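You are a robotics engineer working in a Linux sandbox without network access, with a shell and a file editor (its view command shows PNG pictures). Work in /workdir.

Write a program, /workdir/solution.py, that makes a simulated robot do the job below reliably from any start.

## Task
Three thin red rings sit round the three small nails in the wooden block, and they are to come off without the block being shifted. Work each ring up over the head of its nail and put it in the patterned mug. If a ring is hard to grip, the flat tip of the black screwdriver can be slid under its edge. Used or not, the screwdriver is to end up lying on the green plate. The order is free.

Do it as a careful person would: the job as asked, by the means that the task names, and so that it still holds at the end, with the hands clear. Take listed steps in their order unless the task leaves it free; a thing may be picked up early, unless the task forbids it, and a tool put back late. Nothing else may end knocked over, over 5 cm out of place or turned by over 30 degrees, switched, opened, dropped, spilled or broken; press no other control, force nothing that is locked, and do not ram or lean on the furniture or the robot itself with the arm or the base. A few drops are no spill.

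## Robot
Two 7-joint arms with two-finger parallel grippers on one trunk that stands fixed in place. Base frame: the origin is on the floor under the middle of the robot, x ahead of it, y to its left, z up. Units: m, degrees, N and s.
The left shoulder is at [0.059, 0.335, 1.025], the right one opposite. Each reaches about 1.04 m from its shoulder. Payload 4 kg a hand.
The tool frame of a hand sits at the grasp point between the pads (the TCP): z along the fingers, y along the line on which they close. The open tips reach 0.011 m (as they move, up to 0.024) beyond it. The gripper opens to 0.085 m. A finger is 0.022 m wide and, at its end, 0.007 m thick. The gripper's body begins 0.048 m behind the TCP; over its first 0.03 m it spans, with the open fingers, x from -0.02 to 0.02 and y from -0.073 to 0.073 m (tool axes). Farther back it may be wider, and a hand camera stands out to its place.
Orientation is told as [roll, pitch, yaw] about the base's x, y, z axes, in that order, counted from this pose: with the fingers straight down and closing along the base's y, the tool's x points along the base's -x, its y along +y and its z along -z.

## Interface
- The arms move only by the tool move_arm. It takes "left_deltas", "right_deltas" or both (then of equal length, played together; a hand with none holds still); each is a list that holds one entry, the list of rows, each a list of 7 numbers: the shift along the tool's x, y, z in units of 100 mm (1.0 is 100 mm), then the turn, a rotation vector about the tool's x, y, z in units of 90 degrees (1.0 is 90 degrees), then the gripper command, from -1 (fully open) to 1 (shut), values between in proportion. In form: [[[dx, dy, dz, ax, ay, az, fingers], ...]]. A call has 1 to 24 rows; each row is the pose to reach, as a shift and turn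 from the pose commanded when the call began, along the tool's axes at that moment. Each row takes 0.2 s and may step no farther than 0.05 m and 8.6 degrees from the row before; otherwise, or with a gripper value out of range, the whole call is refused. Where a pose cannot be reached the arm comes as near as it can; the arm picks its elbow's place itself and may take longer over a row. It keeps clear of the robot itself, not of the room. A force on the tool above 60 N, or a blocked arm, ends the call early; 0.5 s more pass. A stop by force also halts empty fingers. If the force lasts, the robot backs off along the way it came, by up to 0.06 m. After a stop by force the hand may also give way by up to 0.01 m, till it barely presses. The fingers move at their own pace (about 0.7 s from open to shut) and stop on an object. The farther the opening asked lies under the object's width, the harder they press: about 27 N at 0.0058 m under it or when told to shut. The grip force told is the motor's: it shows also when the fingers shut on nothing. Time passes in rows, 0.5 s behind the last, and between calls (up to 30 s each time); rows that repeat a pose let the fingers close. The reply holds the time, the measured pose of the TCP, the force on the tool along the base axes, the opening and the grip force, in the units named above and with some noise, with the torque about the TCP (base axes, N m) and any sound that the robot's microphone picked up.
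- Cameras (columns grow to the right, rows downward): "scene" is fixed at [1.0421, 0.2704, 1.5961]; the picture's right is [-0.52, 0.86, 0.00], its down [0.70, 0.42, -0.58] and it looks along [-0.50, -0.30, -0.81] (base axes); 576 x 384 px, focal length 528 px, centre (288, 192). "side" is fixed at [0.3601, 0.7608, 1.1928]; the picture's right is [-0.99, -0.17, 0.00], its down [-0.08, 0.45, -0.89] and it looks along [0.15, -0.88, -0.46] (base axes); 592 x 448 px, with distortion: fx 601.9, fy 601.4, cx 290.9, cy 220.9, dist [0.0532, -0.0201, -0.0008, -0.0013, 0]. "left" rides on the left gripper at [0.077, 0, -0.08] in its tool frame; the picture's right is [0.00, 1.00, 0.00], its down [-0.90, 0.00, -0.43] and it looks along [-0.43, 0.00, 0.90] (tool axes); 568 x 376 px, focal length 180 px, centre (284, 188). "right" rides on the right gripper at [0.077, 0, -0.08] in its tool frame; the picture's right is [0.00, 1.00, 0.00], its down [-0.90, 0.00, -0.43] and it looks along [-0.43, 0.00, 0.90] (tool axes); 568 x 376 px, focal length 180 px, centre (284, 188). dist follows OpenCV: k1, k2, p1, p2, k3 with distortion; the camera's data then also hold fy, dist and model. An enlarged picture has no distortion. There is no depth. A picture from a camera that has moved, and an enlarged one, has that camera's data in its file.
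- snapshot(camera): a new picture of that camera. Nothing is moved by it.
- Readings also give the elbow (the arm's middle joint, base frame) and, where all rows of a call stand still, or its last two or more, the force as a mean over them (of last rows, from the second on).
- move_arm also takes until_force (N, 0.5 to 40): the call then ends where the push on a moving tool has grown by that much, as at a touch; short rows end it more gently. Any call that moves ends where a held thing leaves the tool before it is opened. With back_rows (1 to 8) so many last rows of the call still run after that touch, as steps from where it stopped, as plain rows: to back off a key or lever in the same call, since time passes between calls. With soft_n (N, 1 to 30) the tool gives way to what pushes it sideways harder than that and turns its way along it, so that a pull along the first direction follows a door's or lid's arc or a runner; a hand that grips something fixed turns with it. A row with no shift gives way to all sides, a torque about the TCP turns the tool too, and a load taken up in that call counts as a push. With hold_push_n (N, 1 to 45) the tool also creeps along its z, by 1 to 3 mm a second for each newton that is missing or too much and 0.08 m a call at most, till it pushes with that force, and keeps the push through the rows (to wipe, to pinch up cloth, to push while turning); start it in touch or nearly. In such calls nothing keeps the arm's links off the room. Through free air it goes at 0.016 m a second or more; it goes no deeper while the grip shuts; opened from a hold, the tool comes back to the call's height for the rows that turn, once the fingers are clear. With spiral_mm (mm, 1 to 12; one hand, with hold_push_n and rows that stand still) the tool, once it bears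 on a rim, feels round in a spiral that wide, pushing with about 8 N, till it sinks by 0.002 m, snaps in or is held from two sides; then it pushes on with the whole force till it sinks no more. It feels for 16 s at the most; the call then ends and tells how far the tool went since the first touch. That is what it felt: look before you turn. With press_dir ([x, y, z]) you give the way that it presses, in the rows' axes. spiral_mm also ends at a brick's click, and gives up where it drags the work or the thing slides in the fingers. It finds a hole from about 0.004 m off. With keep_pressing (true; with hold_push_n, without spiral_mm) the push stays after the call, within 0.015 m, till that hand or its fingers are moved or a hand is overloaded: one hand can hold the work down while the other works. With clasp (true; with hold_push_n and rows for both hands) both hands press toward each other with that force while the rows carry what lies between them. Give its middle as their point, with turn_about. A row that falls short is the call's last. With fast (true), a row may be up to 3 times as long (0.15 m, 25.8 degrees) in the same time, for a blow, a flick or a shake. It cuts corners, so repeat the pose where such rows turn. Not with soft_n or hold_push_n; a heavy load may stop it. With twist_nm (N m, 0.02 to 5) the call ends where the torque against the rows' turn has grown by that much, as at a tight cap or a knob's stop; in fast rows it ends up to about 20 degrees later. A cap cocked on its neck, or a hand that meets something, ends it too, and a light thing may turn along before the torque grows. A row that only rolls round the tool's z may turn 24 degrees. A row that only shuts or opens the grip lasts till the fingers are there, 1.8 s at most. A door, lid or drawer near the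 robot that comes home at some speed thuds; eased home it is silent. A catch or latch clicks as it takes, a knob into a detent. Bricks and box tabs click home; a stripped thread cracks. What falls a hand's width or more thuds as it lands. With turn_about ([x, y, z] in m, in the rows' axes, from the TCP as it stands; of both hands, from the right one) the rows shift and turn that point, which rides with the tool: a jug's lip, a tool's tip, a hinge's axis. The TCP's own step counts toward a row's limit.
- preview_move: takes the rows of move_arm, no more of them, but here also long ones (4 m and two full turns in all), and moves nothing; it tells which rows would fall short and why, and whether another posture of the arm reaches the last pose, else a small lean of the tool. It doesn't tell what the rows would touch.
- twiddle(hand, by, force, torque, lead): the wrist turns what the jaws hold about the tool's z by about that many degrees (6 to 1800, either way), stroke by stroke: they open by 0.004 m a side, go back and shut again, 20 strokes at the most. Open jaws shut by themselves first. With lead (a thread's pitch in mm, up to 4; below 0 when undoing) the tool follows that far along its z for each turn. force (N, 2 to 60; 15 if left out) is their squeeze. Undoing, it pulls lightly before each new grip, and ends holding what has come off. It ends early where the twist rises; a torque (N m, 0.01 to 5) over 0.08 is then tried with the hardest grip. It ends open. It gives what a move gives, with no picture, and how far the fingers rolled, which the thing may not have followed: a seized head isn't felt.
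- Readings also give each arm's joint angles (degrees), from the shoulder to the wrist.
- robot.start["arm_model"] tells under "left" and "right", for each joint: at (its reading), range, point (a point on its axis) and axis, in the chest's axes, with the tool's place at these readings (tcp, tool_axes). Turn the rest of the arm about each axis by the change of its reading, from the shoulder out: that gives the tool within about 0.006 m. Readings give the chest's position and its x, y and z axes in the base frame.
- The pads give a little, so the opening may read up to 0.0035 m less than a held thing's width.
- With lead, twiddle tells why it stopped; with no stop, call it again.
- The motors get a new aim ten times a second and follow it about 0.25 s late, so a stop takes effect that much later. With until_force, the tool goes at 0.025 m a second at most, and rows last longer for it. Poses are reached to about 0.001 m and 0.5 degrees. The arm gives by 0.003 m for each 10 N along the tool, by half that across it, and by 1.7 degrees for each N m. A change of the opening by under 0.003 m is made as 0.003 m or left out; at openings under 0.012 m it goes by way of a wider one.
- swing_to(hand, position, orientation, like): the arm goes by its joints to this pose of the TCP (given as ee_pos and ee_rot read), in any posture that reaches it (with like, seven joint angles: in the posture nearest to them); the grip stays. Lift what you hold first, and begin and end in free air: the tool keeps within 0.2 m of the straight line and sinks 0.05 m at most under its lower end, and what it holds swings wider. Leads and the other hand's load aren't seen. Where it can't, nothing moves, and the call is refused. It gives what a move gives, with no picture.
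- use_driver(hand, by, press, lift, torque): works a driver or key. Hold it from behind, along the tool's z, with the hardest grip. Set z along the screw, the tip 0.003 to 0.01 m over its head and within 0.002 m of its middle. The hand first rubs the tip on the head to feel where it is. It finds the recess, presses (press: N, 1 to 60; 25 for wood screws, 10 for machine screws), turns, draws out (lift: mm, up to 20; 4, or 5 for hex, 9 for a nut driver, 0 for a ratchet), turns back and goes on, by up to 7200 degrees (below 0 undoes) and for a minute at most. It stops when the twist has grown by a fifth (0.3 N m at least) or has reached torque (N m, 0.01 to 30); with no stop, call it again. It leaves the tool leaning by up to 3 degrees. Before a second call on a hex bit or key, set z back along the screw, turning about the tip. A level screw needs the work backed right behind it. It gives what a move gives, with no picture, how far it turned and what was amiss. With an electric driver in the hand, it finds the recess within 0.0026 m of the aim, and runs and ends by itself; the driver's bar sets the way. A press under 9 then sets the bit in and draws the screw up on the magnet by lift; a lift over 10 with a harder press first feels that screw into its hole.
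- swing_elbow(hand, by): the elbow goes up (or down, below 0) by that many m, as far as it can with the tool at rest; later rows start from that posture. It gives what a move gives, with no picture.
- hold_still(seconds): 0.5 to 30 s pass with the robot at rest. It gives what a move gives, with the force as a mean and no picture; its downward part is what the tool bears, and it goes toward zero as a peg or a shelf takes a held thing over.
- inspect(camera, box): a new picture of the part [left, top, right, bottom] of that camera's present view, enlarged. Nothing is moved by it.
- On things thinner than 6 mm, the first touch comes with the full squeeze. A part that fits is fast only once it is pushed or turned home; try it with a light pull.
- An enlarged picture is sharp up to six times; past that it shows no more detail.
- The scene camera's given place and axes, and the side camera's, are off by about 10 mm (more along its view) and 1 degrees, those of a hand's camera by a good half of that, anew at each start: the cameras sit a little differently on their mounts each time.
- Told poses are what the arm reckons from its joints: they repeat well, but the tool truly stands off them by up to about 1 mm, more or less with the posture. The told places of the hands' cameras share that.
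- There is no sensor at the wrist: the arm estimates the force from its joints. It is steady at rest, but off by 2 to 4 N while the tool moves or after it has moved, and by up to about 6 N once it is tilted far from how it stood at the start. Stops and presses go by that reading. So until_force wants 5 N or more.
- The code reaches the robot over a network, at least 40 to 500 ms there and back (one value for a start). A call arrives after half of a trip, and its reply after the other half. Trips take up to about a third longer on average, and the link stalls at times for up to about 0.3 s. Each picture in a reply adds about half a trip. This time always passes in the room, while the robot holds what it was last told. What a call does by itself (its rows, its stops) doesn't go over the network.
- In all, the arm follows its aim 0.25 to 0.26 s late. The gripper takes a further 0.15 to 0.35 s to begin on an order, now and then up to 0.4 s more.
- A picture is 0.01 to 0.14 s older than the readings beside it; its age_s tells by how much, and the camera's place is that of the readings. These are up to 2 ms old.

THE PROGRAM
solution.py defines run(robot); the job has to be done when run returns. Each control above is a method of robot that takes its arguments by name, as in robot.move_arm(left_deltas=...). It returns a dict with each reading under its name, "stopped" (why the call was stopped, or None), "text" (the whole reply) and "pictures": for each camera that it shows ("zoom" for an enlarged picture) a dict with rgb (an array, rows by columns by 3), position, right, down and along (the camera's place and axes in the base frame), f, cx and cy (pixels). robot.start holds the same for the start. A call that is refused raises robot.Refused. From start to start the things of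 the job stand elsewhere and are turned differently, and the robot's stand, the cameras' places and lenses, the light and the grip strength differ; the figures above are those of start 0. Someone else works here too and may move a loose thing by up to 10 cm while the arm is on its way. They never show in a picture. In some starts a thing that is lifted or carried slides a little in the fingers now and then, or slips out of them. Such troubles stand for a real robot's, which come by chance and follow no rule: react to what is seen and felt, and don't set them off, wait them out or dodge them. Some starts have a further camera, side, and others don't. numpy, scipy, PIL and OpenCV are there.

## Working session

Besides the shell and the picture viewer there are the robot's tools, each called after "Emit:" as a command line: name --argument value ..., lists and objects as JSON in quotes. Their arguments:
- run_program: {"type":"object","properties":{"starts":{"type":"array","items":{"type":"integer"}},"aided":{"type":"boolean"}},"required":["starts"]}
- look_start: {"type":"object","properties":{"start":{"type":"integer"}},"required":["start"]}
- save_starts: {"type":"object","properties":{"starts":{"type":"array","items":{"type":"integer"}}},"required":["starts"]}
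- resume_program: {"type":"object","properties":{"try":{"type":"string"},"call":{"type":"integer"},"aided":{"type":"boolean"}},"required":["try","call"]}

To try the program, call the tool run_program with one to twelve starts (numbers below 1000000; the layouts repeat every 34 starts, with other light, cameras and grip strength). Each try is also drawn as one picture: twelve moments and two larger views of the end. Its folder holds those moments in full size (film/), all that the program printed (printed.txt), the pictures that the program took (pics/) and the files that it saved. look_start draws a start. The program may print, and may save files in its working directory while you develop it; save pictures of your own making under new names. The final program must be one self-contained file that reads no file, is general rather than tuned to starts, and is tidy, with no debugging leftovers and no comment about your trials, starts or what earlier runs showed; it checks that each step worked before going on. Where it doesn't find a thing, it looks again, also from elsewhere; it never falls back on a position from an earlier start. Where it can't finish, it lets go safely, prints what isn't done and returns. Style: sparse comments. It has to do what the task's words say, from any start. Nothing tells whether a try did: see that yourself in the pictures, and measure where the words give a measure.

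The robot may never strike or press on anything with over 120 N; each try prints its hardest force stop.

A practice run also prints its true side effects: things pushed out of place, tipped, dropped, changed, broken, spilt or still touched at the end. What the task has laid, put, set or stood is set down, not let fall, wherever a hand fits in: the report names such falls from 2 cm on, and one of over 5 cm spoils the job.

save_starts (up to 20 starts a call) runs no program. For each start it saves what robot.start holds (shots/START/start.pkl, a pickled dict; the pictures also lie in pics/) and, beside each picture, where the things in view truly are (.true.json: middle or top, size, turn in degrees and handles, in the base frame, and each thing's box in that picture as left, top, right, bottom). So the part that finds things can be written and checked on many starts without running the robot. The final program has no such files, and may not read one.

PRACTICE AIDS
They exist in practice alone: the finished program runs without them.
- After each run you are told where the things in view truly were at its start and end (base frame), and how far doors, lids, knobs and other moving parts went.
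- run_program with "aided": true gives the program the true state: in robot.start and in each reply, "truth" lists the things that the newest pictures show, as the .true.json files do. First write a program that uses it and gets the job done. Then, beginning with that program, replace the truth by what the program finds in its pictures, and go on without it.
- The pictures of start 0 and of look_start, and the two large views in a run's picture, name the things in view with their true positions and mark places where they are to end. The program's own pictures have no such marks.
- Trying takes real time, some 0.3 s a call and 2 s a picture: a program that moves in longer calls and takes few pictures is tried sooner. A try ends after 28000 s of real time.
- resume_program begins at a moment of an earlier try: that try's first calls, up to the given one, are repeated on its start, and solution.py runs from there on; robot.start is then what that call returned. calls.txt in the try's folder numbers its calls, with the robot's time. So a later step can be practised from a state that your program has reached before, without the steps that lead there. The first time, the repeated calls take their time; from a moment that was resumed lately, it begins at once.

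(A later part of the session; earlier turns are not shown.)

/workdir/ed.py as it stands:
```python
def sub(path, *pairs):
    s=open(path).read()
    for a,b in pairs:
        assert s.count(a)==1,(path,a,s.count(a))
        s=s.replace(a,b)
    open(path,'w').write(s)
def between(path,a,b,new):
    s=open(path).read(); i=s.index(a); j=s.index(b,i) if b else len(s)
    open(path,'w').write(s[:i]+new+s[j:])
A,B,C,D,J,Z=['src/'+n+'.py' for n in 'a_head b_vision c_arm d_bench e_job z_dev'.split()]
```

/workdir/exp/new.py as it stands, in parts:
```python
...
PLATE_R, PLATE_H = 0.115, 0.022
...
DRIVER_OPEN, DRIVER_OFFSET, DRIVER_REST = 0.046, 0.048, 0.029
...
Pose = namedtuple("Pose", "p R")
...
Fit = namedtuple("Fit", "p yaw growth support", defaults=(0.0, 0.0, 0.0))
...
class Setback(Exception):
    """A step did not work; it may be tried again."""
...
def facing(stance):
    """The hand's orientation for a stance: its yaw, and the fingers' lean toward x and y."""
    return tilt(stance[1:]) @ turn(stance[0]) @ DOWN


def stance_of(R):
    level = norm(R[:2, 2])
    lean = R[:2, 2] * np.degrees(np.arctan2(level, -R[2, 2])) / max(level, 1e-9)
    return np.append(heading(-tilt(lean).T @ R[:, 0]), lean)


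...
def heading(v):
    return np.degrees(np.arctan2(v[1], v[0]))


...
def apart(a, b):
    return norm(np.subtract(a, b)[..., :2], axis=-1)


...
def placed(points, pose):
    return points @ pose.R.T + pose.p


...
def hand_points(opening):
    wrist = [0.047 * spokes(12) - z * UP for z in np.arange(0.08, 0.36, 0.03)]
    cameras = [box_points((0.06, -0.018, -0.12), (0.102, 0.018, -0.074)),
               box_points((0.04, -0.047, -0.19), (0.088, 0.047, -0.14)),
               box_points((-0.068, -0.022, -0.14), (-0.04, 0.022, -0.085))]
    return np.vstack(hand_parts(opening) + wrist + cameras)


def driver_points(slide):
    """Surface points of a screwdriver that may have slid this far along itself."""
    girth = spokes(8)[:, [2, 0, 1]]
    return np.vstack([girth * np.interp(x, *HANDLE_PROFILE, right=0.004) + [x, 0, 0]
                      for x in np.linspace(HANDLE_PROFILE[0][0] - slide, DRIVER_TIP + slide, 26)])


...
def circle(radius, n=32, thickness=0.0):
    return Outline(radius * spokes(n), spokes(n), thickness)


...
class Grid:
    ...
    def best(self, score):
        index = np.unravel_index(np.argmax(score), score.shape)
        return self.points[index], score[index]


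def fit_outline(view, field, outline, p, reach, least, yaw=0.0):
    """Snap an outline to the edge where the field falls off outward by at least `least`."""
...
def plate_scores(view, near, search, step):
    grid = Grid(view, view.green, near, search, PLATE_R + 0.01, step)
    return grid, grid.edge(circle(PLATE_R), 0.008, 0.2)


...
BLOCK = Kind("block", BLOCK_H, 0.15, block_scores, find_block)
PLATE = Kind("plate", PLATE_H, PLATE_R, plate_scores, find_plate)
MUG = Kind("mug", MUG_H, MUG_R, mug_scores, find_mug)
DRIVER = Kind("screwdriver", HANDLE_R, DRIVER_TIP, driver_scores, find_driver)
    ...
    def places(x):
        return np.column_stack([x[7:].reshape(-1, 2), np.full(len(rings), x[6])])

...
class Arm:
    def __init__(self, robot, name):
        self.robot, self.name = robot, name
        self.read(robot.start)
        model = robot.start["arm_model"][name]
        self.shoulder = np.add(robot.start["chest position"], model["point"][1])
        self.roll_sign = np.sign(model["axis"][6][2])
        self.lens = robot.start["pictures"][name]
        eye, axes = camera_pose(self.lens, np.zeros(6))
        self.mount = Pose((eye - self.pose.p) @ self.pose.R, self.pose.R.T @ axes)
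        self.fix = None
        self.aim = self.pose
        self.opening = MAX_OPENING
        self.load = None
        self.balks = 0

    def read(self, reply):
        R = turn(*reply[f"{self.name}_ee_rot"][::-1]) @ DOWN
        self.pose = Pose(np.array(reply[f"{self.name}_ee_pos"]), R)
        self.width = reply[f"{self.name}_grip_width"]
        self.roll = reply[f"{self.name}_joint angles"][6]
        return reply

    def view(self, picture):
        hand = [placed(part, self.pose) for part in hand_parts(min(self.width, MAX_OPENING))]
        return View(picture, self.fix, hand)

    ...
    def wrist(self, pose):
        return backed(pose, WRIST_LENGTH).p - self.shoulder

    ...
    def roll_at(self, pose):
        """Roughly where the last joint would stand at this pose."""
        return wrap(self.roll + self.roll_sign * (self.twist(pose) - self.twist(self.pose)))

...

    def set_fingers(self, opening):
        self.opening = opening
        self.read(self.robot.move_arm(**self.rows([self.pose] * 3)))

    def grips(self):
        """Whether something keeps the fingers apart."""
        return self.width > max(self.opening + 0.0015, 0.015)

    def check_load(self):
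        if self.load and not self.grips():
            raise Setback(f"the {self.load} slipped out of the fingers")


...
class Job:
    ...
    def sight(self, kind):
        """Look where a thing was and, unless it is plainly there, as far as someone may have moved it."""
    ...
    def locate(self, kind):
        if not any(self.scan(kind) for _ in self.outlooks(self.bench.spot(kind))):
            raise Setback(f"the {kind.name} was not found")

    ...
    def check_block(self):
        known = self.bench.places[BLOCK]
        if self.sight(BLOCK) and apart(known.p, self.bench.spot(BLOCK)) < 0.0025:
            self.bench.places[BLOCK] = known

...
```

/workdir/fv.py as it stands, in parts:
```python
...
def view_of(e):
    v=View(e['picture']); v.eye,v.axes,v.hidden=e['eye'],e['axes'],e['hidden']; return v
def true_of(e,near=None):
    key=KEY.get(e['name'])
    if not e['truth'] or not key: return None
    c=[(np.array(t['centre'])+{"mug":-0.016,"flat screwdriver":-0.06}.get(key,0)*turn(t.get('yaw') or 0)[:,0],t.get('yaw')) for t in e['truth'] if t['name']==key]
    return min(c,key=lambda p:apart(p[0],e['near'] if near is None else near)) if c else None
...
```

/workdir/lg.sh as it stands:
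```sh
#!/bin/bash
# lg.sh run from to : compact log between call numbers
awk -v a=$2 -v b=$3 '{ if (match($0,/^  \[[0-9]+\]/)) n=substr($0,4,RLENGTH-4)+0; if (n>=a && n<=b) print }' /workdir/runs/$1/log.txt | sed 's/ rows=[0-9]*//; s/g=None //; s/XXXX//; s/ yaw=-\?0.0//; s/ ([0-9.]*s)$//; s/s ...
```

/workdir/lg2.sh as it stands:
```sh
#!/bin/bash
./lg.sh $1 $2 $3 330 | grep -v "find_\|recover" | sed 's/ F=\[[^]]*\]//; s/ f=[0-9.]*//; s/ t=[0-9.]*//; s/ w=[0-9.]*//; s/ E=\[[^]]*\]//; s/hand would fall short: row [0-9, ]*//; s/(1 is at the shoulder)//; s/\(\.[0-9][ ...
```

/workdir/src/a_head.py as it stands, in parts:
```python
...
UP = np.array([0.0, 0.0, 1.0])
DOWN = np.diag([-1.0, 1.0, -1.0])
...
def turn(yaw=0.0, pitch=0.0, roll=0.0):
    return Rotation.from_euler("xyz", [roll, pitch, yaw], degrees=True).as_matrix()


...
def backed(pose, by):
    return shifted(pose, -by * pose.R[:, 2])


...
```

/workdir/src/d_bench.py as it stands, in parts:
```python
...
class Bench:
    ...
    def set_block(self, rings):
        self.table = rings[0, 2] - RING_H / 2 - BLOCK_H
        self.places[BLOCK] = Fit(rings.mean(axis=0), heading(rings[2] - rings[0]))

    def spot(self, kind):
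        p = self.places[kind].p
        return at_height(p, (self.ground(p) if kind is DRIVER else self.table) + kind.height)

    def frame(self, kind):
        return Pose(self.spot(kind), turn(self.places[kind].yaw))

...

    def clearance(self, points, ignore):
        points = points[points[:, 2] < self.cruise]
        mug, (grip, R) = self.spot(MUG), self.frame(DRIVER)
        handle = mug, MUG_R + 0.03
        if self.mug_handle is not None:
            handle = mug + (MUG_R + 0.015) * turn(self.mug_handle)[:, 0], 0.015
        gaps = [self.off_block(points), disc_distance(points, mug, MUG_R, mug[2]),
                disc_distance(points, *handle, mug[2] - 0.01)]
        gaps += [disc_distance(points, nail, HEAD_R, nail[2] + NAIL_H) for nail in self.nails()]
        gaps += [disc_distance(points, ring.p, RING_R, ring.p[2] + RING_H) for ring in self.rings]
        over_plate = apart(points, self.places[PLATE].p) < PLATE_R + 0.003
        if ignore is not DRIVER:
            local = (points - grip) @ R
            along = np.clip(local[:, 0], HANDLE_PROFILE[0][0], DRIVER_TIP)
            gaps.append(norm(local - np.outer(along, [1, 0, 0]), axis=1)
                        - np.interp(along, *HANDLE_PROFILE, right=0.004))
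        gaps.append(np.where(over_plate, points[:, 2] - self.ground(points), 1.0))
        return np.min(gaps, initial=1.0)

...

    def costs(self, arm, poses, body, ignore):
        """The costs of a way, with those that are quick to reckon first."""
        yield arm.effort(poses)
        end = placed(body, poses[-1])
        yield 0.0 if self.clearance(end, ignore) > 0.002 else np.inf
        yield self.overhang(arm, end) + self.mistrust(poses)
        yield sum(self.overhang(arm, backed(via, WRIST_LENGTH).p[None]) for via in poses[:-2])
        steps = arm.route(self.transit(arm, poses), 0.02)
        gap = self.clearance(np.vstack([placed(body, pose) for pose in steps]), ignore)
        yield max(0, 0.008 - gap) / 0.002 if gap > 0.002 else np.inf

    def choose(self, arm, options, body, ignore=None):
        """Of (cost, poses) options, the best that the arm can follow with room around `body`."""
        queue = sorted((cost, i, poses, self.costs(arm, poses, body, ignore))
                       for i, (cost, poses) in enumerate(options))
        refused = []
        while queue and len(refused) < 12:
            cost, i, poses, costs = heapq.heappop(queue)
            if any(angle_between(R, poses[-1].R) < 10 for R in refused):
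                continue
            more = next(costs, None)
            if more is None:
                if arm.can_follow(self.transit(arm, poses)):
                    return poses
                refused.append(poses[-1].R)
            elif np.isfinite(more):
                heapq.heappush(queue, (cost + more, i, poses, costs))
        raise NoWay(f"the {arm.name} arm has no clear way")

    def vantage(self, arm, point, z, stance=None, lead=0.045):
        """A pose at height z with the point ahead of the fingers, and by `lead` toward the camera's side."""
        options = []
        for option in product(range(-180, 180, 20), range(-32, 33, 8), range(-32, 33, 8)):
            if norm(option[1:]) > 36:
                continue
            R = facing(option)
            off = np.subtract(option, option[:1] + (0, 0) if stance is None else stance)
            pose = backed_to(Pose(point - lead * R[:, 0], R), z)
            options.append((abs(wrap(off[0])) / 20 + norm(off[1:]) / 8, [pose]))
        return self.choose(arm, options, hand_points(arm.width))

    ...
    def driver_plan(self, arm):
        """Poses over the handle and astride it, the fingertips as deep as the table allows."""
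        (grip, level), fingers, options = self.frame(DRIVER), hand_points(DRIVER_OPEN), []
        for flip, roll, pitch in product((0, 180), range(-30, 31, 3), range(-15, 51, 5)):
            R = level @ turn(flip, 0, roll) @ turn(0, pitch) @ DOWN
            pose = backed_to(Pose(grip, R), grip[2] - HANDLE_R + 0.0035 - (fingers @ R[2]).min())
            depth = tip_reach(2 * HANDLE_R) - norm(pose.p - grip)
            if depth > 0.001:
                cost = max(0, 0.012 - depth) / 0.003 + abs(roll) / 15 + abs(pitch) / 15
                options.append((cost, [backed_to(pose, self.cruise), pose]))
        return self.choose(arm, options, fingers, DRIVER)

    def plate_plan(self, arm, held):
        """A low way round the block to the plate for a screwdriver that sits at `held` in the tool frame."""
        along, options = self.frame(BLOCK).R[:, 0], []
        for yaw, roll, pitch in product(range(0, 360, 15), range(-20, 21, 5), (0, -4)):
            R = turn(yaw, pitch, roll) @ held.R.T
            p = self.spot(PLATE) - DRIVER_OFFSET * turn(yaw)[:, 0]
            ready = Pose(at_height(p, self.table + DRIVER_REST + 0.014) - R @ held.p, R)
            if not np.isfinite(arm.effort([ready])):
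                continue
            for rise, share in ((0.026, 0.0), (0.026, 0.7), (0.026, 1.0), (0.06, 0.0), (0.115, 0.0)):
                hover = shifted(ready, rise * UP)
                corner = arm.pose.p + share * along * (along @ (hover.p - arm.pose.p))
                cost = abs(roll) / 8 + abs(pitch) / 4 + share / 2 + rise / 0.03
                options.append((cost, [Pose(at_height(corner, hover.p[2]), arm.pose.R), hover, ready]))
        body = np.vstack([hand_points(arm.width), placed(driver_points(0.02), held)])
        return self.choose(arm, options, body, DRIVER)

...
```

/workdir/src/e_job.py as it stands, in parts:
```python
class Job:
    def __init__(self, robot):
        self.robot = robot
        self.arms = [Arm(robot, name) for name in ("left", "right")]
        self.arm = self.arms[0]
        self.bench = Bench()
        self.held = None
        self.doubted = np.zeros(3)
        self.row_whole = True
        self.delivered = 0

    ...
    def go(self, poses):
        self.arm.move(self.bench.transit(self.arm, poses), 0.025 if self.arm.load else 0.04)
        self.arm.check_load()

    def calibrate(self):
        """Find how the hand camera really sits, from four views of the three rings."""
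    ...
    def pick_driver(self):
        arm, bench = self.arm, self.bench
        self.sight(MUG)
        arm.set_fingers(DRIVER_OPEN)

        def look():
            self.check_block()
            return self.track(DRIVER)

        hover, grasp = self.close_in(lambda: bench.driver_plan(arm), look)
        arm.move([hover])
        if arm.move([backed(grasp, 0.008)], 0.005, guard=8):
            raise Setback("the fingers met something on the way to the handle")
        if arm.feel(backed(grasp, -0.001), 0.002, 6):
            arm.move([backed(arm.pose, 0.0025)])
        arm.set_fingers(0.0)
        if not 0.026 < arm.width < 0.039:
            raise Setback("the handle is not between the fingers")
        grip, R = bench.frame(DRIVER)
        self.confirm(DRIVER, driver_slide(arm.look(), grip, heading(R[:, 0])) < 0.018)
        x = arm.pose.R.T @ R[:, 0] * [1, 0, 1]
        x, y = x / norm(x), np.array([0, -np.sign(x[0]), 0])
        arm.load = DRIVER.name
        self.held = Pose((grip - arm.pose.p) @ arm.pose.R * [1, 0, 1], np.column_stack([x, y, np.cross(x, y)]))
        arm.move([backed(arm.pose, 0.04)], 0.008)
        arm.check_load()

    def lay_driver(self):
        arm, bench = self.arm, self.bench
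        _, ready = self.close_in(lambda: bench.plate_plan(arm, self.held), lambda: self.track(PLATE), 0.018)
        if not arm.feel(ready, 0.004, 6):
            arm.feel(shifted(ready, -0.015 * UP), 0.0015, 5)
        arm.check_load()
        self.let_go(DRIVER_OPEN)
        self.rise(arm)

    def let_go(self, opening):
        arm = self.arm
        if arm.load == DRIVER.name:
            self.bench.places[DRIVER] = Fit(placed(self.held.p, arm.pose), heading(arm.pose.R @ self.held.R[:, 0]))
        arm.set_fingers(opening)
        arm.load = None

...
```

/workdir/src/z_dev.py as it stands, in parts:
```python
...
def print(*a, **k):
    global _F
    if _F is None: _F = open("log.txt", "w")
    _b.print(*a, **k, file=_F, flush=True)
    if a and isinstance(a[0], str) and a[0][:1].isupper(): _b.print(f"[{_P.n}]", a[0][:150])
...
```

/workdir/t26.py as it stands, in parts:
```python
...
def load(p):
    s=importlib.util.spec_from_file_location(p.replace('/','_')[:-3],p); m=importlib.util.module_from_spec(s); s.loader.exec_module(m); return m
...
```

```bash
cd /workdir && ./lg.sh 035_start1024 44 75 120 | grep "find_"; echo; ./lg.sh 035_start1058 38 47 130| grep "find_";  ./lg.sh 035_start1126 36 46 130| grep "find_\|vantage"; cat fv.py | head -40; python fv.py 035_start1024 47 54 2>&1 | tail -3
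```

```text
  [47] find_plate s=0.02 -> None
  [48] find_plate s=0.13 -> None
  [51] find_plate s=0.02 -> [ 0.3677 -0.6712  0.6802] gr=-1.2 sup=0.88 ERR [0.7 0.8]
  [54] find_plate s=0.02 -> None
  [55] find_plate s=0.13 -> None
  [59] find_plate s=0.02 -> [ 0.3674 -0.6711  0.6802] gr=-1.2 sup=0.88 ERR [0.4 0.9]
  [62] find_plate s=0.02 -> None
  [63] find_plate s=0.13 -> None
  [67] find_plate s=0.02 -> [ 0.3674 -0.6712  0.6802] gr=-1.2 sup=0.88 ERR [0.4 0.8]
  [74] find_plate s=0.02 -> [ 0.368  -0.6716  0.6802] gr=-1.7 sup=0.38 ERR [1.  0.4]
  [75] find_plate s=0.13 -> None

  [41] find_driver s=0.02 -> [ 0.2515 -0.3073  0.6751] yaw=-102.0 gr=0.0 sup=0.69 ERR [-2.  2.]
  [42] find_driver s=0.13 -> [ 0.2515 -0.3073  0.6751] yaw=-102.0 gr=0.0 sup=0.63 ERR [-2.  2.]
  [43] find_plate s=0.02 -> [ 0.3629 -0.6658  0.6813] gr=-0.8 sup=0.48 ERR [-4.1  6.2]
  [44] find_plate s=0.13 -> [ 0.3626 -0.6658  0.6813] gr=-0.3 sup=0.47 ERR [-4.4  6.2]
  [45] find_mug s=0.02 -> None
  [46] find_mug s=0.13 -> None
  vantage: [ 0.2305 -0.351   0.9288] stance [-120.    0.    0.]
  [41] find_driver s=0.02 -> [ 0.253  -0.308   0.6746] yaw=-101.5 gr=0.0 sup=0.77 ERR [-0.4  1.3]
  [42] find_plate s=0.02 -> [ 0.3677 -0.6646  0.6808] gr=-1.0 sup=0.57 ERR [0.7 7.4]
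  [43] find_plate s=0.13 -> [ 0.3674 -0.6643  0.6808] gr=-0.7 sup=0.55 ERR [0.4 7.7]
  [44] find_mug s=0.02 -> None
  [45] find_mug s=0.13 -> None
import sys,pickle,glob
exec(open('/workdir/src/a_head.py').read()+open('/workdir/src/b_vision.py').read())
KEY={"find_ring":"hose washer","find_cocked_ring":"hose washer","find_mug":"mug","find_plate":"plate","find_driver":"flat screwdriver","find_block":"blocking with nails"}
def load(run):
    return pickle.load(open(f"/workdir/runs/{run}"+'/finds.pkl','rb'))
def view_of(e):
    v=View(e['picture']); v.eye,v.axes,v.hidden=e['eye'],e['axes'],e['hidden']; return v
def true_of(e,near=None):
    key=KEY.get(e['name'])
    if not e['truth'] or not key: return None
    c=[(np.array(t['centre'])+{"mug":-0.016,"flat screwdriver":-0.06}.get(key,0)*turn(t.get('yaw') or 0)[:,0],t.get('yaw')) for t in e['truth'] if t['name']==key]
    return min(c,key=lambda p:apart(p[0],e['near'] if near is None else near)) if c else None
OUT={"find_ring":circle(RING_R),"find_cocked_ring":Outline(RING_R*spokes(32)*[1,0.3,0]+UP*RING_R,0,0),"find_mug":circle(MUG_BORE),"find_plate":circle(PLATE_R,60),"find_driver":Outline(np.array([(x,s*np.interp(x,*HANDLE_PROFILE,right=0.003),0) for x in np.linspace(-0.047,0.165,30) for s in (-1,1)]),0,0),"find_block":block_outline(),"find_nail_head":circle(HEAD_R,12)}
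def draw(e,out,label=''):
    v=view_of(e); im=np.ascontiguousarray(e['picture']['rgb'][:,:,::-1])
    im=np.clip(255*(im/255.)**0.75,0,255).astype(np.uint8)
    cs=cv2.findContours(v.hidden,cv2.RETR_LIST,cv2.CHAIN_APPROX_SIMPLE)[0]; cv2.drawContours(im,cs,-1,(255,128,0),1)
    if out is not None:
        p,yaw=(np.array(out),0) if e['name']=='find_nail_head' else (out[0],out[1] or 0)
        for u in v.project(OUT[e['name']].points@turn(yaw).T+p): cv2.circle(im,tuple(int(round(a)) for a in u),1,(0,255,0),-1)
    cv2.drawMarker(im,tuple(int(a) for a in np.clip(v.project(e['near']),-1e4,1e4)),(0,255,255),cv2.MARKER_CROSS,8)
    s=min(480/im.shape[1],380/im.shape[0],1); im=cv2.resize(im,None,fx=s,fy=s,interpolation=cv2.INTER_AREA)
    c=np.zeros((380,480,3),np.uint8); c[:im.shape[0],:im.shape[1]]=im[:380,:480]
    cv2.putText(c,f"{label} {e['n']} {e['name'][5:]} {e['search']}",(3,14),0,0.5,(0,255,255),1); return c
def sheet(ims,name='/workdir/v/fv.png',n=4):
    n=min(n,len(ims))
    while len(ims)%n: ims.append(ims[0]*0)
    cv2.imwrite(name,np.vstack([np.hstack(ims[i:i+n]) for i in range(0,len(ims),n)]))
if __name__=='__main__':
    ims=[]
    for a in sys.argv[1:]:
        if not a.isdigit(): L=load(a); run=a; continue
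        ims+=[draw(e,e['out'],run) for e in L if e['n']==int(a)][:2]
    sheet(ims)
```

```bash
cd /workdir && grep "find_mug" runs/035_start1058/log.txt | head -8 | cut -c1-120; cat > t27.py <<'E'
import pickle,sys
exec(''.join(open(f'src/{n}.py').read() for n in 'a_head b_vision c_arm d_bench e_job'.split()))
class R:
    Refused=RuntimeError
    def __init__(s,n): s.start=pickle.load(open(f'shots/{n}/start.pkl','rb'))
    def preview_move(s,**k): return {"text":"every row is in reach"}
job=Job(R(4)); b=job.bench; arm=job.arms[1]
b.set_block(np.array([[0.359,-0.269,0.75],[0.359,-0.349,0.75],[0.358,-0.429,0.75]]))
b.places[DRIVER]=Fit(np.array([0.2515,-0.3073,0.6751]),-102.); b.places[PLATE]=Fit(np.array([0.3629,-0.6658,0.6813])); b.places[MUG]=Fit(np.array([0.70,-0.487,0.74]))
arm.pose=Pose(np.array([0.238,-0.344,0.928]),facing((-120.2,0,0))); arm.roll=68.6; arm.width=DRIVER_OPEN
def choose(arm,options,body,ignore=None):
    rows=[(c+sum(k),c,k,poses) for c,poses in options for k in [list(b.costs(arm,poses,body,ignore))]]
    import collections
    print(collections.Counter(tuple(np.isfinite(r[2]).astype(int).tolist()) for r in rows))
    for r in sorted(rows,key=lambda r:(np.sum(~np.isfinite(r[2])),r[1]))[:8]: print(np.round(r[1],1),np.round(r[2],1),np.round(stance_of(r[3][-1].R)),[round(arm.roll_at(p)) for p in r[3]],[round(norm(arm.wrist(p)),3) for p in r[3]])
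    return min(rows,key=lambda r:r[0])[3]
b.choose=choose
b.driver_plan(arm)
E
python t27.py
```

```text
  [9] find_mug s=0.02 -> None (0.1s)
  [10] find_mug s=0.13 -> None (0.1s)
  [13] find_mug s=0.04 -> None (0.1s)
  [14] find_mug s=0.04 -> None (0.1s)
  [15] find_mug s=0.04 -> None (0.0s)
  [19] find_mug s=0.02 -> None (0.0s)
  [20] find_mug s=0.13 -> None (0.1s)
  [23] find_mug s=0.04 -> None (0.0s)
Counter({(1, 0, 1, 1, 0): 141, (0, 1, 1, 1, 1): 117, (0, 0, 1, 1, 0): 57, (1, 1, 1, 1, 1): 13})
3.8 [1.7 0.  0.  0.  0.6] [-102.    8.   39.] [151, 134] [np.float64(0.319), np.float64(0.252)]
4.3 [1.4 0.  0.  0.  0.4] [-102.    9.   44.] [155, 138] [np.float64(0.354), np.float64(0.272)]
4.7 [1.3 0.  0.  0.  2.7] [-103.    6.   40.] [147, 131] [np.float64(0.331), np.float64(0.262)]
4.7 [2.1 0.  0.  0.  0. ] [-101.   11.   39.] [155, 137] [np.float64(0.308), np.float64(0.243)]
4.7 [1.3 0.  0.  0.  0.1] [-102.   10.   49.] [158, 141] [np.float64(0.395), np.float64(0.294)]
5.2 [1.7 0.  0.  0.  0. ] [-101.   12.   44.] [159, 141] [np.float64(0.345), np.float64(0.265)]
5.2 [1.  0.  0.  0.  2.1] [-103.    7.   45.] [151, 135] [np.float64(0.365), np.float64(0.281)]
5.3 [2.8 0.  3.7 0.  1.3] [ 75.   6. -27.] [-158, -146] [np.float64(0.296), np.float64(0.246)]
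```

View /workdir/v/fv.png

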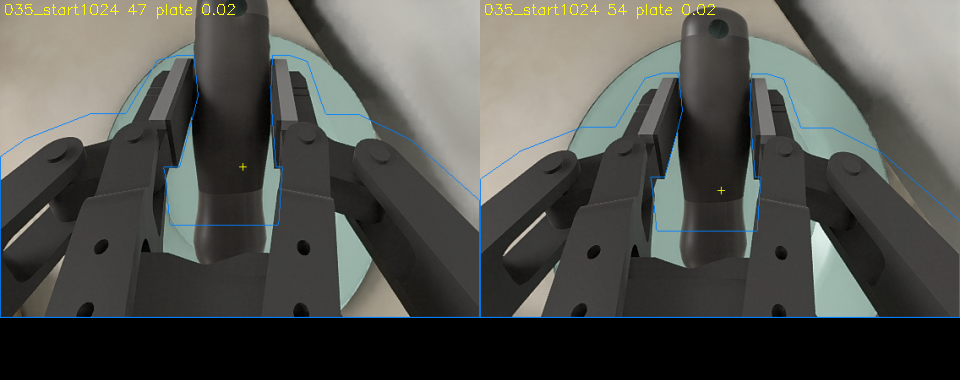

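```bash
cd /workdir && ./lg2.sh 035_start1058 396 408 125 | sed 's/ J=.*//'; echo; ./lg2.sh 035_start1126 268 317 170
```

```text
locate ['plate']
  [398] r p=[0.332,-0.691,0.826] r=[-0.6,45.2,29.4] j7=19.7
  vantage: [ 0.408 -0.656   0.929] stance [20.  0.  0.]
  [400] r p=[0.408,-0.655,0.929] r=[0.2,-0.1,20.2] j7=34.0
  plate_plan: [ 0.333 -0.689  0.712] stance [ 30. -39. -22.]
  [403] r p=[0.333,-0.690,0.772] r=[-0.1,44.9,29.8] j7=18.3
  plate_plan: [ 0.333 -0.689  0.712] stance [ 30. -39. -22.]
MOVED plate [0.366,-0.672,0.669] -85.0 -> [0.371,-0.669,0.687] -82.0
  [405] r p=[0.333,-0.688,0.738] r=[0.1,44.7,30.2] j7=16.4
Setback: the hand did not settle over its goal.
lay_driver []
  plate_plan: [ 0.365 -0.708  0.712] stance [ 90.  -0. -45.]
MOVED plate [0.371,-0.669,0.687] -82.0 -> [0.45,-0.625,0.688] 26.0
  [407] r p=[0.366,-0.708,0.738] r=[0.5,44.9,90.3] j7=11.9

  [268] r p=[0.288,-0.337,0.929] r=[-0.1,-0.2,-39.9] j7=69.7 J=[-64.4,51.6,-112.5,130.9,47.5,79.8]
  driver_plan: [ 0.250 -0.318  0.685] stance [-102.   10.   44.]
  [270] r p=[0.220,-0.454,0.825] r=[0.0,45.4,-102.4] j7=71.9 J=[-116.2,95.0,-95.7,122.2,48.1,82.7]
  driver_plan: [ 0.250 -0.320  0.685] stance [-102.   10.   44.]
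  [274] r p=[0.219,-0.458,0.826] r=[-0.2,44.7,-102.4] j7=71.9 J=[-116.1,94.3,-96.0,122.0,48.1,83.0]
MOVED flat screwdriver [0.241,-0.368,0.673] -102.0 -> [0.245,-0.306,0.673] -102.0
  [275] r g=8 p=[0.237,-0.379,0.746] r=[-0.1,45.2,-102.8] j7=61.5 J=[-111.7,103.2,-83.3,133.0,65.5,69.7]
MOVED flat screwdriver [0.245,-0.306,0.673] -102.0 -> [0.246,-0.301,0.673] -102.0
  [276] r g=8 p=[0.249,-0.326,0.690] r=[-0.3,44.7,-102.4] j7=52.4 J=[-105.6,108.3,-71.1,137.0,82.0,60.4]
  [277] r g=6 p=[0.250,-0.319,0.684] r=[-0.1,45.2,-102.8] j7=52.0 J=[-104.6,106.8,-67.4,137.3,83.7,55.7]
MOVED flat screwdriver [0.246,-0.301,0.673] -102.0 -> [0.256,-0.301,0.673] -104.0
  [278] r p=[0.250,-0.321,0.687] r=[-0.2,45.4,-102.8] j7=52.8 J=[-104.8,106.5,-67.8,137.1,82.7,56.0]
Setback: the handle is not between the fingers.
  [279] r p=[0.250,-0.321,0.686] r=[-0.3,45.5,-102.8] j7=53.0 J=[-104.9,106.6,-67.7,137.0,82.6,55.9]
  [280] r p=[0.219,-0.456,0.825] r=[0.5,45.3,-102.3] j7=77.1 J=[-117.3,89.8,-90.9,122.2,45.6,77.7]
locate ['screwdriver']
  vantage: [ 0.287 -0.338  0.928] stance [-40.   0.   0.]
  [282] r p=[0.287,-0.338,0.927] r=[-0.3,0.1,-40.1] j7=73.6 J=[-66.5,48.3,-109.9,130.9,46.2,76.2]
pick_driver []
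  [289] r p=[0.287,-0.338,0.927] r=[-0.2,0.2,-40.2] j7=73.6 J=[-66.7,48.4,-110.0,130.9,46.2,76.1]
  driver_plan: [ 0.263 -0.255   0.687] stance [-100.   16.   48.]
  [291] r p=[0.212,-0.413,0.825] r=[9.4,49.6,-95.6] j7=77.1 J=[-121.6,95.9,-92.0,129.3,47.1,74.5]
  driver_plan: [ 0.264  -0.254   0.687] stance [-101.   16.   48.]
  [295] r p=[0.212,-0.411,0.826] r=[9.4,49.8,-96.4] j7=76.5 J=[-122.3,95.9,-92.0,130.0,47.2,73.8]
  [296] r g=8 p=[0.238,-0.328,0.753] r=[9.0,49.4,-96.6] j7=60.9 J=[-113.5,104.1,-77.4,140.9,70.6,58.5]
  [297] r g=8 p=[0.263,-0.260,0.693] r=[9.3,49.8,-96.4] j7=42.2 J=[-101.3,110.4,-60.1,143.7,99.8,45.4]
  [298] r g=6 p=[0.264,-0.252,0.687] r=[9.2,49.8,-96.4] j7=39.0 J=[-99.1,109.6,-57.2,143.8,104.0,42.1]
  [299] r p=[0.264,-0.252,0.687] r=[9.2,49.7,-96.6] j7=38.4 J=[-99.1,109.7,-57.2,144.0,104.6,42.4]
  [300] driver_slide 0.002
  [301] r p=[0.254,-0.282,0.712] r=[9.3,49.6,-96.6] j7=49.5 J=[-102.7,101.4,-59.4,143.7,90.5,39.0]
lay_driver []
  plate_plan: [ 0.397  -0.681  0.714] stance [150.  43. -25.]
  [303] r p=[0.254,-0.282,0.728] r=[9.3,49.6,-96.5] j7=47.1 J=[-105.8,108.7,-70.2,144.9,87.4,52.1]
Setback: the right arm fell short.
lay_driver []
  [304] preview 'right (row 17: joint 6,7 at its end ; short by 0.005 m and 4.0 degrees; another posture of the arm reaches the last pose)'
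  plate_plan: [ 0.335 -0.672  0.714] stance [ 13. -47. -16.]
  [306] r p=[0.298,-0.616,0.740] r=[-1.1,22.3,-41.5] j7=127.7 J=[-85.4,86.5,-83.8,96.6,70.3,98.1]
  [307] r p=[0.335,-0.671,0.740] r=[-8.2,49.6,8.9] j7=175.2 J=[-55.4,83.7,-60.5,77.8,78.0,113.0]
  plate_plan: [ 0.334 -0.677  0.714] stance [ 13. -47. -16.]
  [311] r g=6 p=[0.334,-0.677,0.713] r=[-7.4,49.5,9.2] j7=175.3 J=[-57.3,90.5,-66.9,75.7,85.8,117.4]
  [312] r g=5 p=[0.334,-0.677,0.700] r=[-7.5,49.9,9.1] j7=175.4 J=[-56.8,91.5,-65.7,74.8,86.3,116.4]
  [313] r p=[0.334,-0.677,0.700] r=[-7.5,49.9,9.1] j7=175.4 J=[-56.8,91.5,-65.7,74.8,86.2,116.4]
  [314] r p=[0.354,-0.667,0.718] r=[-8.5,49.8,8.3] j7=175.2 J=[-54.0,89.9,-66.3,72.7,84.4,117.8]
Setback: the right arm fell short.
  [315] r p=[0.354,-0.667,0.719] r=[-8.5,49.8,8.3] j7=175.2 J=[-54.0,89.9,-66.3,72.7,84.4,117.8]
  [316] r p=[0.366,-0.661,0.730] r=[-8.9,49.5,8.0] j7=175.3 J=[-52.2,88.1,-65.3,71.6,82.2,117.4]
locate ['screwdriver']
  [317] r p=[0.378,-0.654,0.742] r=[-9.7,49.2,7.4] j7=175.2 J=[-50.5,87.1,-65.6,70.2,81.2,118.1]
Setback: the right arm fell short.
```

```bash
cd /workdir && cat > t28.py <<'E'
import re,sys,numpy as np
exec(open('src/a_head.py').read())
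for run in sys.argv[1:]:
    out=[];ph=''
    D={}
    for l in open(f'runs/{run}/log.txt'):
        if l[0].islower() and not l.startswith(('locate','recover')): ph=l.split()[0]
        m=re.search(r' ([lr]) rows.* p=(\[.*?\]) r=(\[.*?\]).* E=(\[.*?\])',l)
        if m:
            p,r,E=(np.array(eval(m.group(k))) for k in (2,3,4))
            sh=np.array([0.059,0.335 if m.group(1)=='l' else -0.335,1.025])
            w=backed(Pose(p,turn(*r[::-1])@DOWN),0.31).p-sh; n=np.cross(UP,w); n/=norm(n)
            D.setdefault(ph,[]).append(abs((E-sh)@n))
    print(run,{k:(round(v[0],2),round(max(v),2)) for k,v in D.items() for v in [list(map(float,v))] if k})
E
python t28.py 033_start1028 034_start1032 034_start1035 034_start1039 035_start1024 035_start1092 035_start1126
```

```text
033_start1028 {'calibrate': (0.07, 0.08), 'pick_driver': (0.02, 0.08), 'lay_driver': (0.0, 0.0), 'pick_ring': (0.03, 0.03), 'drop_ring': (0.01, 0.02), 'search_rings': (0.02, 0.02)}
034_start1032 {'calibrate': (0.05, 0.1), 'pick_driver': (0.0, 0.05), 'lay_driver': (0.08, 0.08), 'pick_ring': (0.04, 0.04), 'drop_ring': (0.03, 0.03), 'search_rings': (0.03, 0.07)}
034_start1035 {'calibrate': (0.05, 0.08), 'pick_driver': (0.01, 0.05), 'lay_driver': (0.01, 0.02), 'pick_ring': (0.04, 0.04), 'drop_ring': (0.01, 0.02), 'search_rings': (0.02, 0.02)}
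034_start1039 {'calibrate': (0.09, 0.1), 'pick_driver': (0.04, 0.11), 'lay_driver': (0.04, 0.04), 'pick_ring': (0.01, 0.02), 'drop_ring': (0.01, 0.02), 'search_rings': (0.02, 0.03)}
035_start1024 {'calibrate': (0.01, 0.05), 'pick_driver': (0.0, 0.23), 'lay_driver': (0.17, 0.18), 'pick_ring': (0.13, 0.15), 'drop_ring': (0.15, 0.15), 'search_rings': (0.11, 0.12)}
035_start1092 {'calibrate': (0.0, 0.07), 'pick_driver': (0.02, 0.24), 'lay_driver': (0.18, 0.2), 'pick_ring': (0.15, 0.16), 'drop_ring': (0.16, 0.16), 'search_rings': (0.13, 0.13)}
035_start1126 {'calibrate': (0.1, 0.25), 'pick_driver': (0.25, 0.31), 'search_rings': (0.25, 0.29), 'pick_ring': (0.25, 0.3), 'drop_ring': (0.3, 0.31), 'lay_driver': (0.31, 0.31), 'set_down': (0.18, 0.18)}
```

```bash
cd /workdir && python - <<'E'
from ed import *
sub(C,("        self.load = None\n        self.balks","        self.load = None\n        self.held = None\n        self.balks"),
('''        self.roll = reply[f"{self.name}_joint angles"][6]
''','''        self.roll = reply[f"{self.name}_joint angles"][6]
        self.elbow = np.array(reply[f"{self.name}_elbow"])
'''),
('''    def view(self, picture):''','''    def body(self):
        """Surface points of the hand, and of the screwdriver if it is held, in the tool frame."""
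        load = [placed(driver_points(0.02), self.held)] if self.load == DRIVER.name else []
        return np.vstack([hand_points(self.width)] + load)

    def view(self, picture):'''),
('''    def set_fingers(self, opening):''','''    def raise_elbow(self):
        """Swing the elbow back up if it has drifted out to the side."""
        if abs((self.elbow - self.shoulder) @ turn(heading(self.wrist(self.pose)))[:, 1]) > 0.13:
            self.read(self.robot.swing_elbow(hand=self.name, by=0.3))

    def set_fingers(self, opening):'''))
s=open(D).read()
s=s.replace("return self.choose(arm, options, hand_points(arm.width))","return self.choose(arm, options, arm.body())")
open(D,'w').write(s)
sub(D,('''    def plate_plan(self, arm, held):
        """A low way round the block to the plate for a screwdriver that sits at `held` in the tool frame."""
        along, options = self.frame(BLOCK).R[:, 0], []''','''    def plate_plan(self, arm):
        """A low way round the block to the plate for the screwdriver in the hand."""
        held, along, options = arm.held, self.frame(BLOCK).R[:, 0], []'''),
('''        body = np.vstack([hand_points(arm.width), placed(driver_points(0.02), held)])
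        return self.choose(arm, options, body, DRIVER)''','''        return self.choose(arm, options, arm.body())'''),
("    def clearance(self, points, ignore):","    def clearance(self, points, at_driver):"),
("        if ignore is not DRIVER:","        if not at_driver:"),
("    def costs(self, arm, poses, body, ignore):","    def costs(self, arm, poses, body, at_driver):"),
("self.clearance(end, ignore)","self.clearance(end, at_driver)"),
("for pose in steps]), ignore)","for pose in steps]), at_driver)"),
("    def choose(self, arm, options, body, ignore=None):","    def choose(self, arm, options, body, at_driver=False):"),
("self.costs(arm, poses, body, ignore))","self.costs(arm, poses, body, at_driver or arm.load == DRIVER.name))"),
("return self.choose(arm, options, fingers, DRIVER)","return self.choose(arm, options, fingers, at_driver=True)"))
sub(J,("        self.held = None\n        self.doubted = np.zeros(3)\n","        self.checked = {}\n"),
("        self.arm.check_load()\n\n    def calibrate","        self.arm.raise_elbow()\n        self.arm.check_load()\n\n    def calibrate"),
("        self.held = Pose(","        arm.held = Pose("),
("bench.plate_plan(arm, self.held)","bench.plate_plan(arm)"),
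("Fit(placed(self.held.p, arm.pose), heading(arm.pose.R @ self.held.R[:, 0]))","Fit(placed(arm.held.p, arm.pose), heading(arm.pose.R @ arm.held.R[:, 0]))"),
('''        arm = self.arm
        if not (arm.load and arm.grips()):''','''        arm = self.arm
        arm.raise_elbow()
        if not (arm.load and arm.grips()):'''))
E
grep -n "def track" -B4 -A16 src/e_job.py; grep -n "def put_driver_on_plate" -A22 src/e_job.py
```

```text
134-    def locate(self, kind):
135-        if not any(self.scan(kind) for _ in self.outlooks(self.bench.spot(kind))):
136-            raise Setback(f"the {kind.name} was not found")
137-
138:    def track(self, kind):
139-        """Find a thing again; tell whether it was seen without moving the hand."""
140-        if self.sight(kind):
141-            return True
142-        self.locate(kind)
143-        return False
144-
145-    def confirm(self, kind, seen):
146-        """Break off if a thing is missed at close range, unless that very place was checked since."""
147-        spot = self.bench.spot(kind)
148-        if not seen and apart(spot, self.doubted) > 0.008:
149-            self.doubted = spot
150-            raise Setback(f"the {kind.name} is no longer where it was")
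151-
152-    def check_block(self):
153-        known = self.bench.places[BLOCK]
154-        if self.sight(BLOCK) and apart(known.p, self.bench.spot(BLOCK)) < 0.0025:
168:    def put_driver_on_plate(self):
169-        bench = self.bench
170-        if not self.arm.load:
171-            self.use_arm_for(bench.spot(DRIVER), bench.spot(PLATE))
172-            if self.driver_is_on_plate():
173-                return
174-            self.pick_driver()
175-        self.lay_driver()
176-        if not self.driver_is_on_plate():
177-            raise Setback("the screwdriver does not lie well on the plate")
178-
179-    def driver_is_on_plate(self):
180-        self.locate(DRIVER)
181-        self.track(PLATE)
182-        return self.bench.driver_on_plate()
183-
184-    def pick_driver(self):
185-        arm, bench = self.arm, self.bench
186-        self.sight(MUG)
187-        arm.set_fingers(DRIVER_OPEN)
188-
189-        def look():
190-            self.check_block()
```

```bash
cd /workdir && python - <<'E'
from ed import *
between(J,"    def track(self, kind):","    def check_block(self):",'''    def missed_before(self, kind):
        """Note that a thing is missed; tell whether it was found after all when last missed at this place."""
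        before, self.missed[kind] = self.missed.get(kind, np.zeros(3)), self.bench.spot(kind)
        return apart(before, self.missed[kind]) < 0.008

    def track(self, kind):
        """Find a thing again; tell whether the hand could stay where it is."""
        if self.sight(kind) or self.missed_before(kind):
            return True
        self.locate(kind)
        return False

    def confirm(self, kind, seen):
        if not seen and not self.missed_before(kind):
            raise Setback(f"the {kind.name} is no longer where it was")

''')
sub(J,("self.checked = {}","self.missed = {}"),
('''        self.sight(MUG)
        arm.set_fingers(DRIVER_OPEN)''','''        if not self.sight(MUG) and not bench.places[MUG].support:
            with suppress(Setback):
                self.locate(MUG)
        arm.set_fingers(DRIVER_OPEN)'''))
E
cat > t29.py <<'E'
from fv import *
for run in sys.argv[1:]:
    for e in load(run):
        if e['name']=='find_plate' and e['out'] is None:
            v=view_of(e); grid,score=plate_scores(v,e['near'],e['search'],0.004)
            fit=fit_outline(v,v.green,circle(PLATE_R,60),grid.best(score)[0],0.012,0.05); t=true_of(e)
            print(f"{e['n']}/{e['search']}: s{fit.support:.2f} g{fit.growth*1000:.0f} e{apart(fit.p,t[0])*1000 if t else -1:.0f}",end='; ')
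    print()
E
python t29.py 035_start1024 035_start1092 035_start1126 035_start1058 | cut -c1-700
```

```text
23/0.02: s0.00 g0 e41; 24/0.13: s0.00 g0 e170; 47/0.02: s0.25 g-0 e1; 48/0.13: s0.25 g-0 e1; 54/0.02: s0.33 g-1 e1; 55/0.13: s0.32 g-0 e1; 62/0.02: s0.33 g-1 e0; 63/0.13: s0.33 g-0 e1; 75/0.13: s0.35 g-1 e1; 
22/0.02: s0.00 g0 e24; 23/0.13: s0.00 g0 e175; 50/0.02: s0.22 g0 e2; 51/0.13: s0.18 g0 e3; 57/0.02: s0.30 g-0 e2; 58/0.13: s0.30 g0 e2; 65/0.02: s0.32 g-0 e2; 66/0.13: s0.32 g-0 e2; 78/0.13: s0.33 g-1 e1; 
309/0.13: s0.35 g-1 e3; 
274/0.02: s0.35 g0 e5; 275/0.13: s0.35 g0 e6; 297/0.02: s0.00 g-0 e4; 298/0.13: s0.00 g0 e144; 304/0.02: s0.27 g-1 e3; 305/0.13: s0.28 g-0 e4; 312/0.02: s0.30 g-1 e4; 313/0.13: s0.27 g-1 e3; 324/0.02: s0.33 g-1 e3; 325/0.13: s0.35 g-1 e3; 332/0.02: s0.28 g-1 e3; 333/0.13: s0.27 g-0 e3; 340/0.02: s0.27 g-1 e3; 341/0.13: s0.28 g-0 e3; 352/0.02: s0.32 g-1 e2; 353/0.13: s0.32 g-1 e3; 360/0.02: s0.28 g-1 e3; 361/0.13: s0.28 g-1 e3; 368/0.02: s0.27 g-1 e3; 369/0.13: s0.28 g-1 e3; 380/0.02: s0.35 g2 e5; 381/0.13: s0.32 g1 e5; 388/0.02: s0.28 g-1 e3; 389/0.13: s0.27 g-0 e3; 396/0.02: s0.28 g-1 e4; 397/0.13: s0.27 g-1 e3; 408/0.02: s0.00 g0 e84; 409/0.13: s0.15 g0 e33; 413/0.02: s0.00 g0 e102; 417/0.
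```

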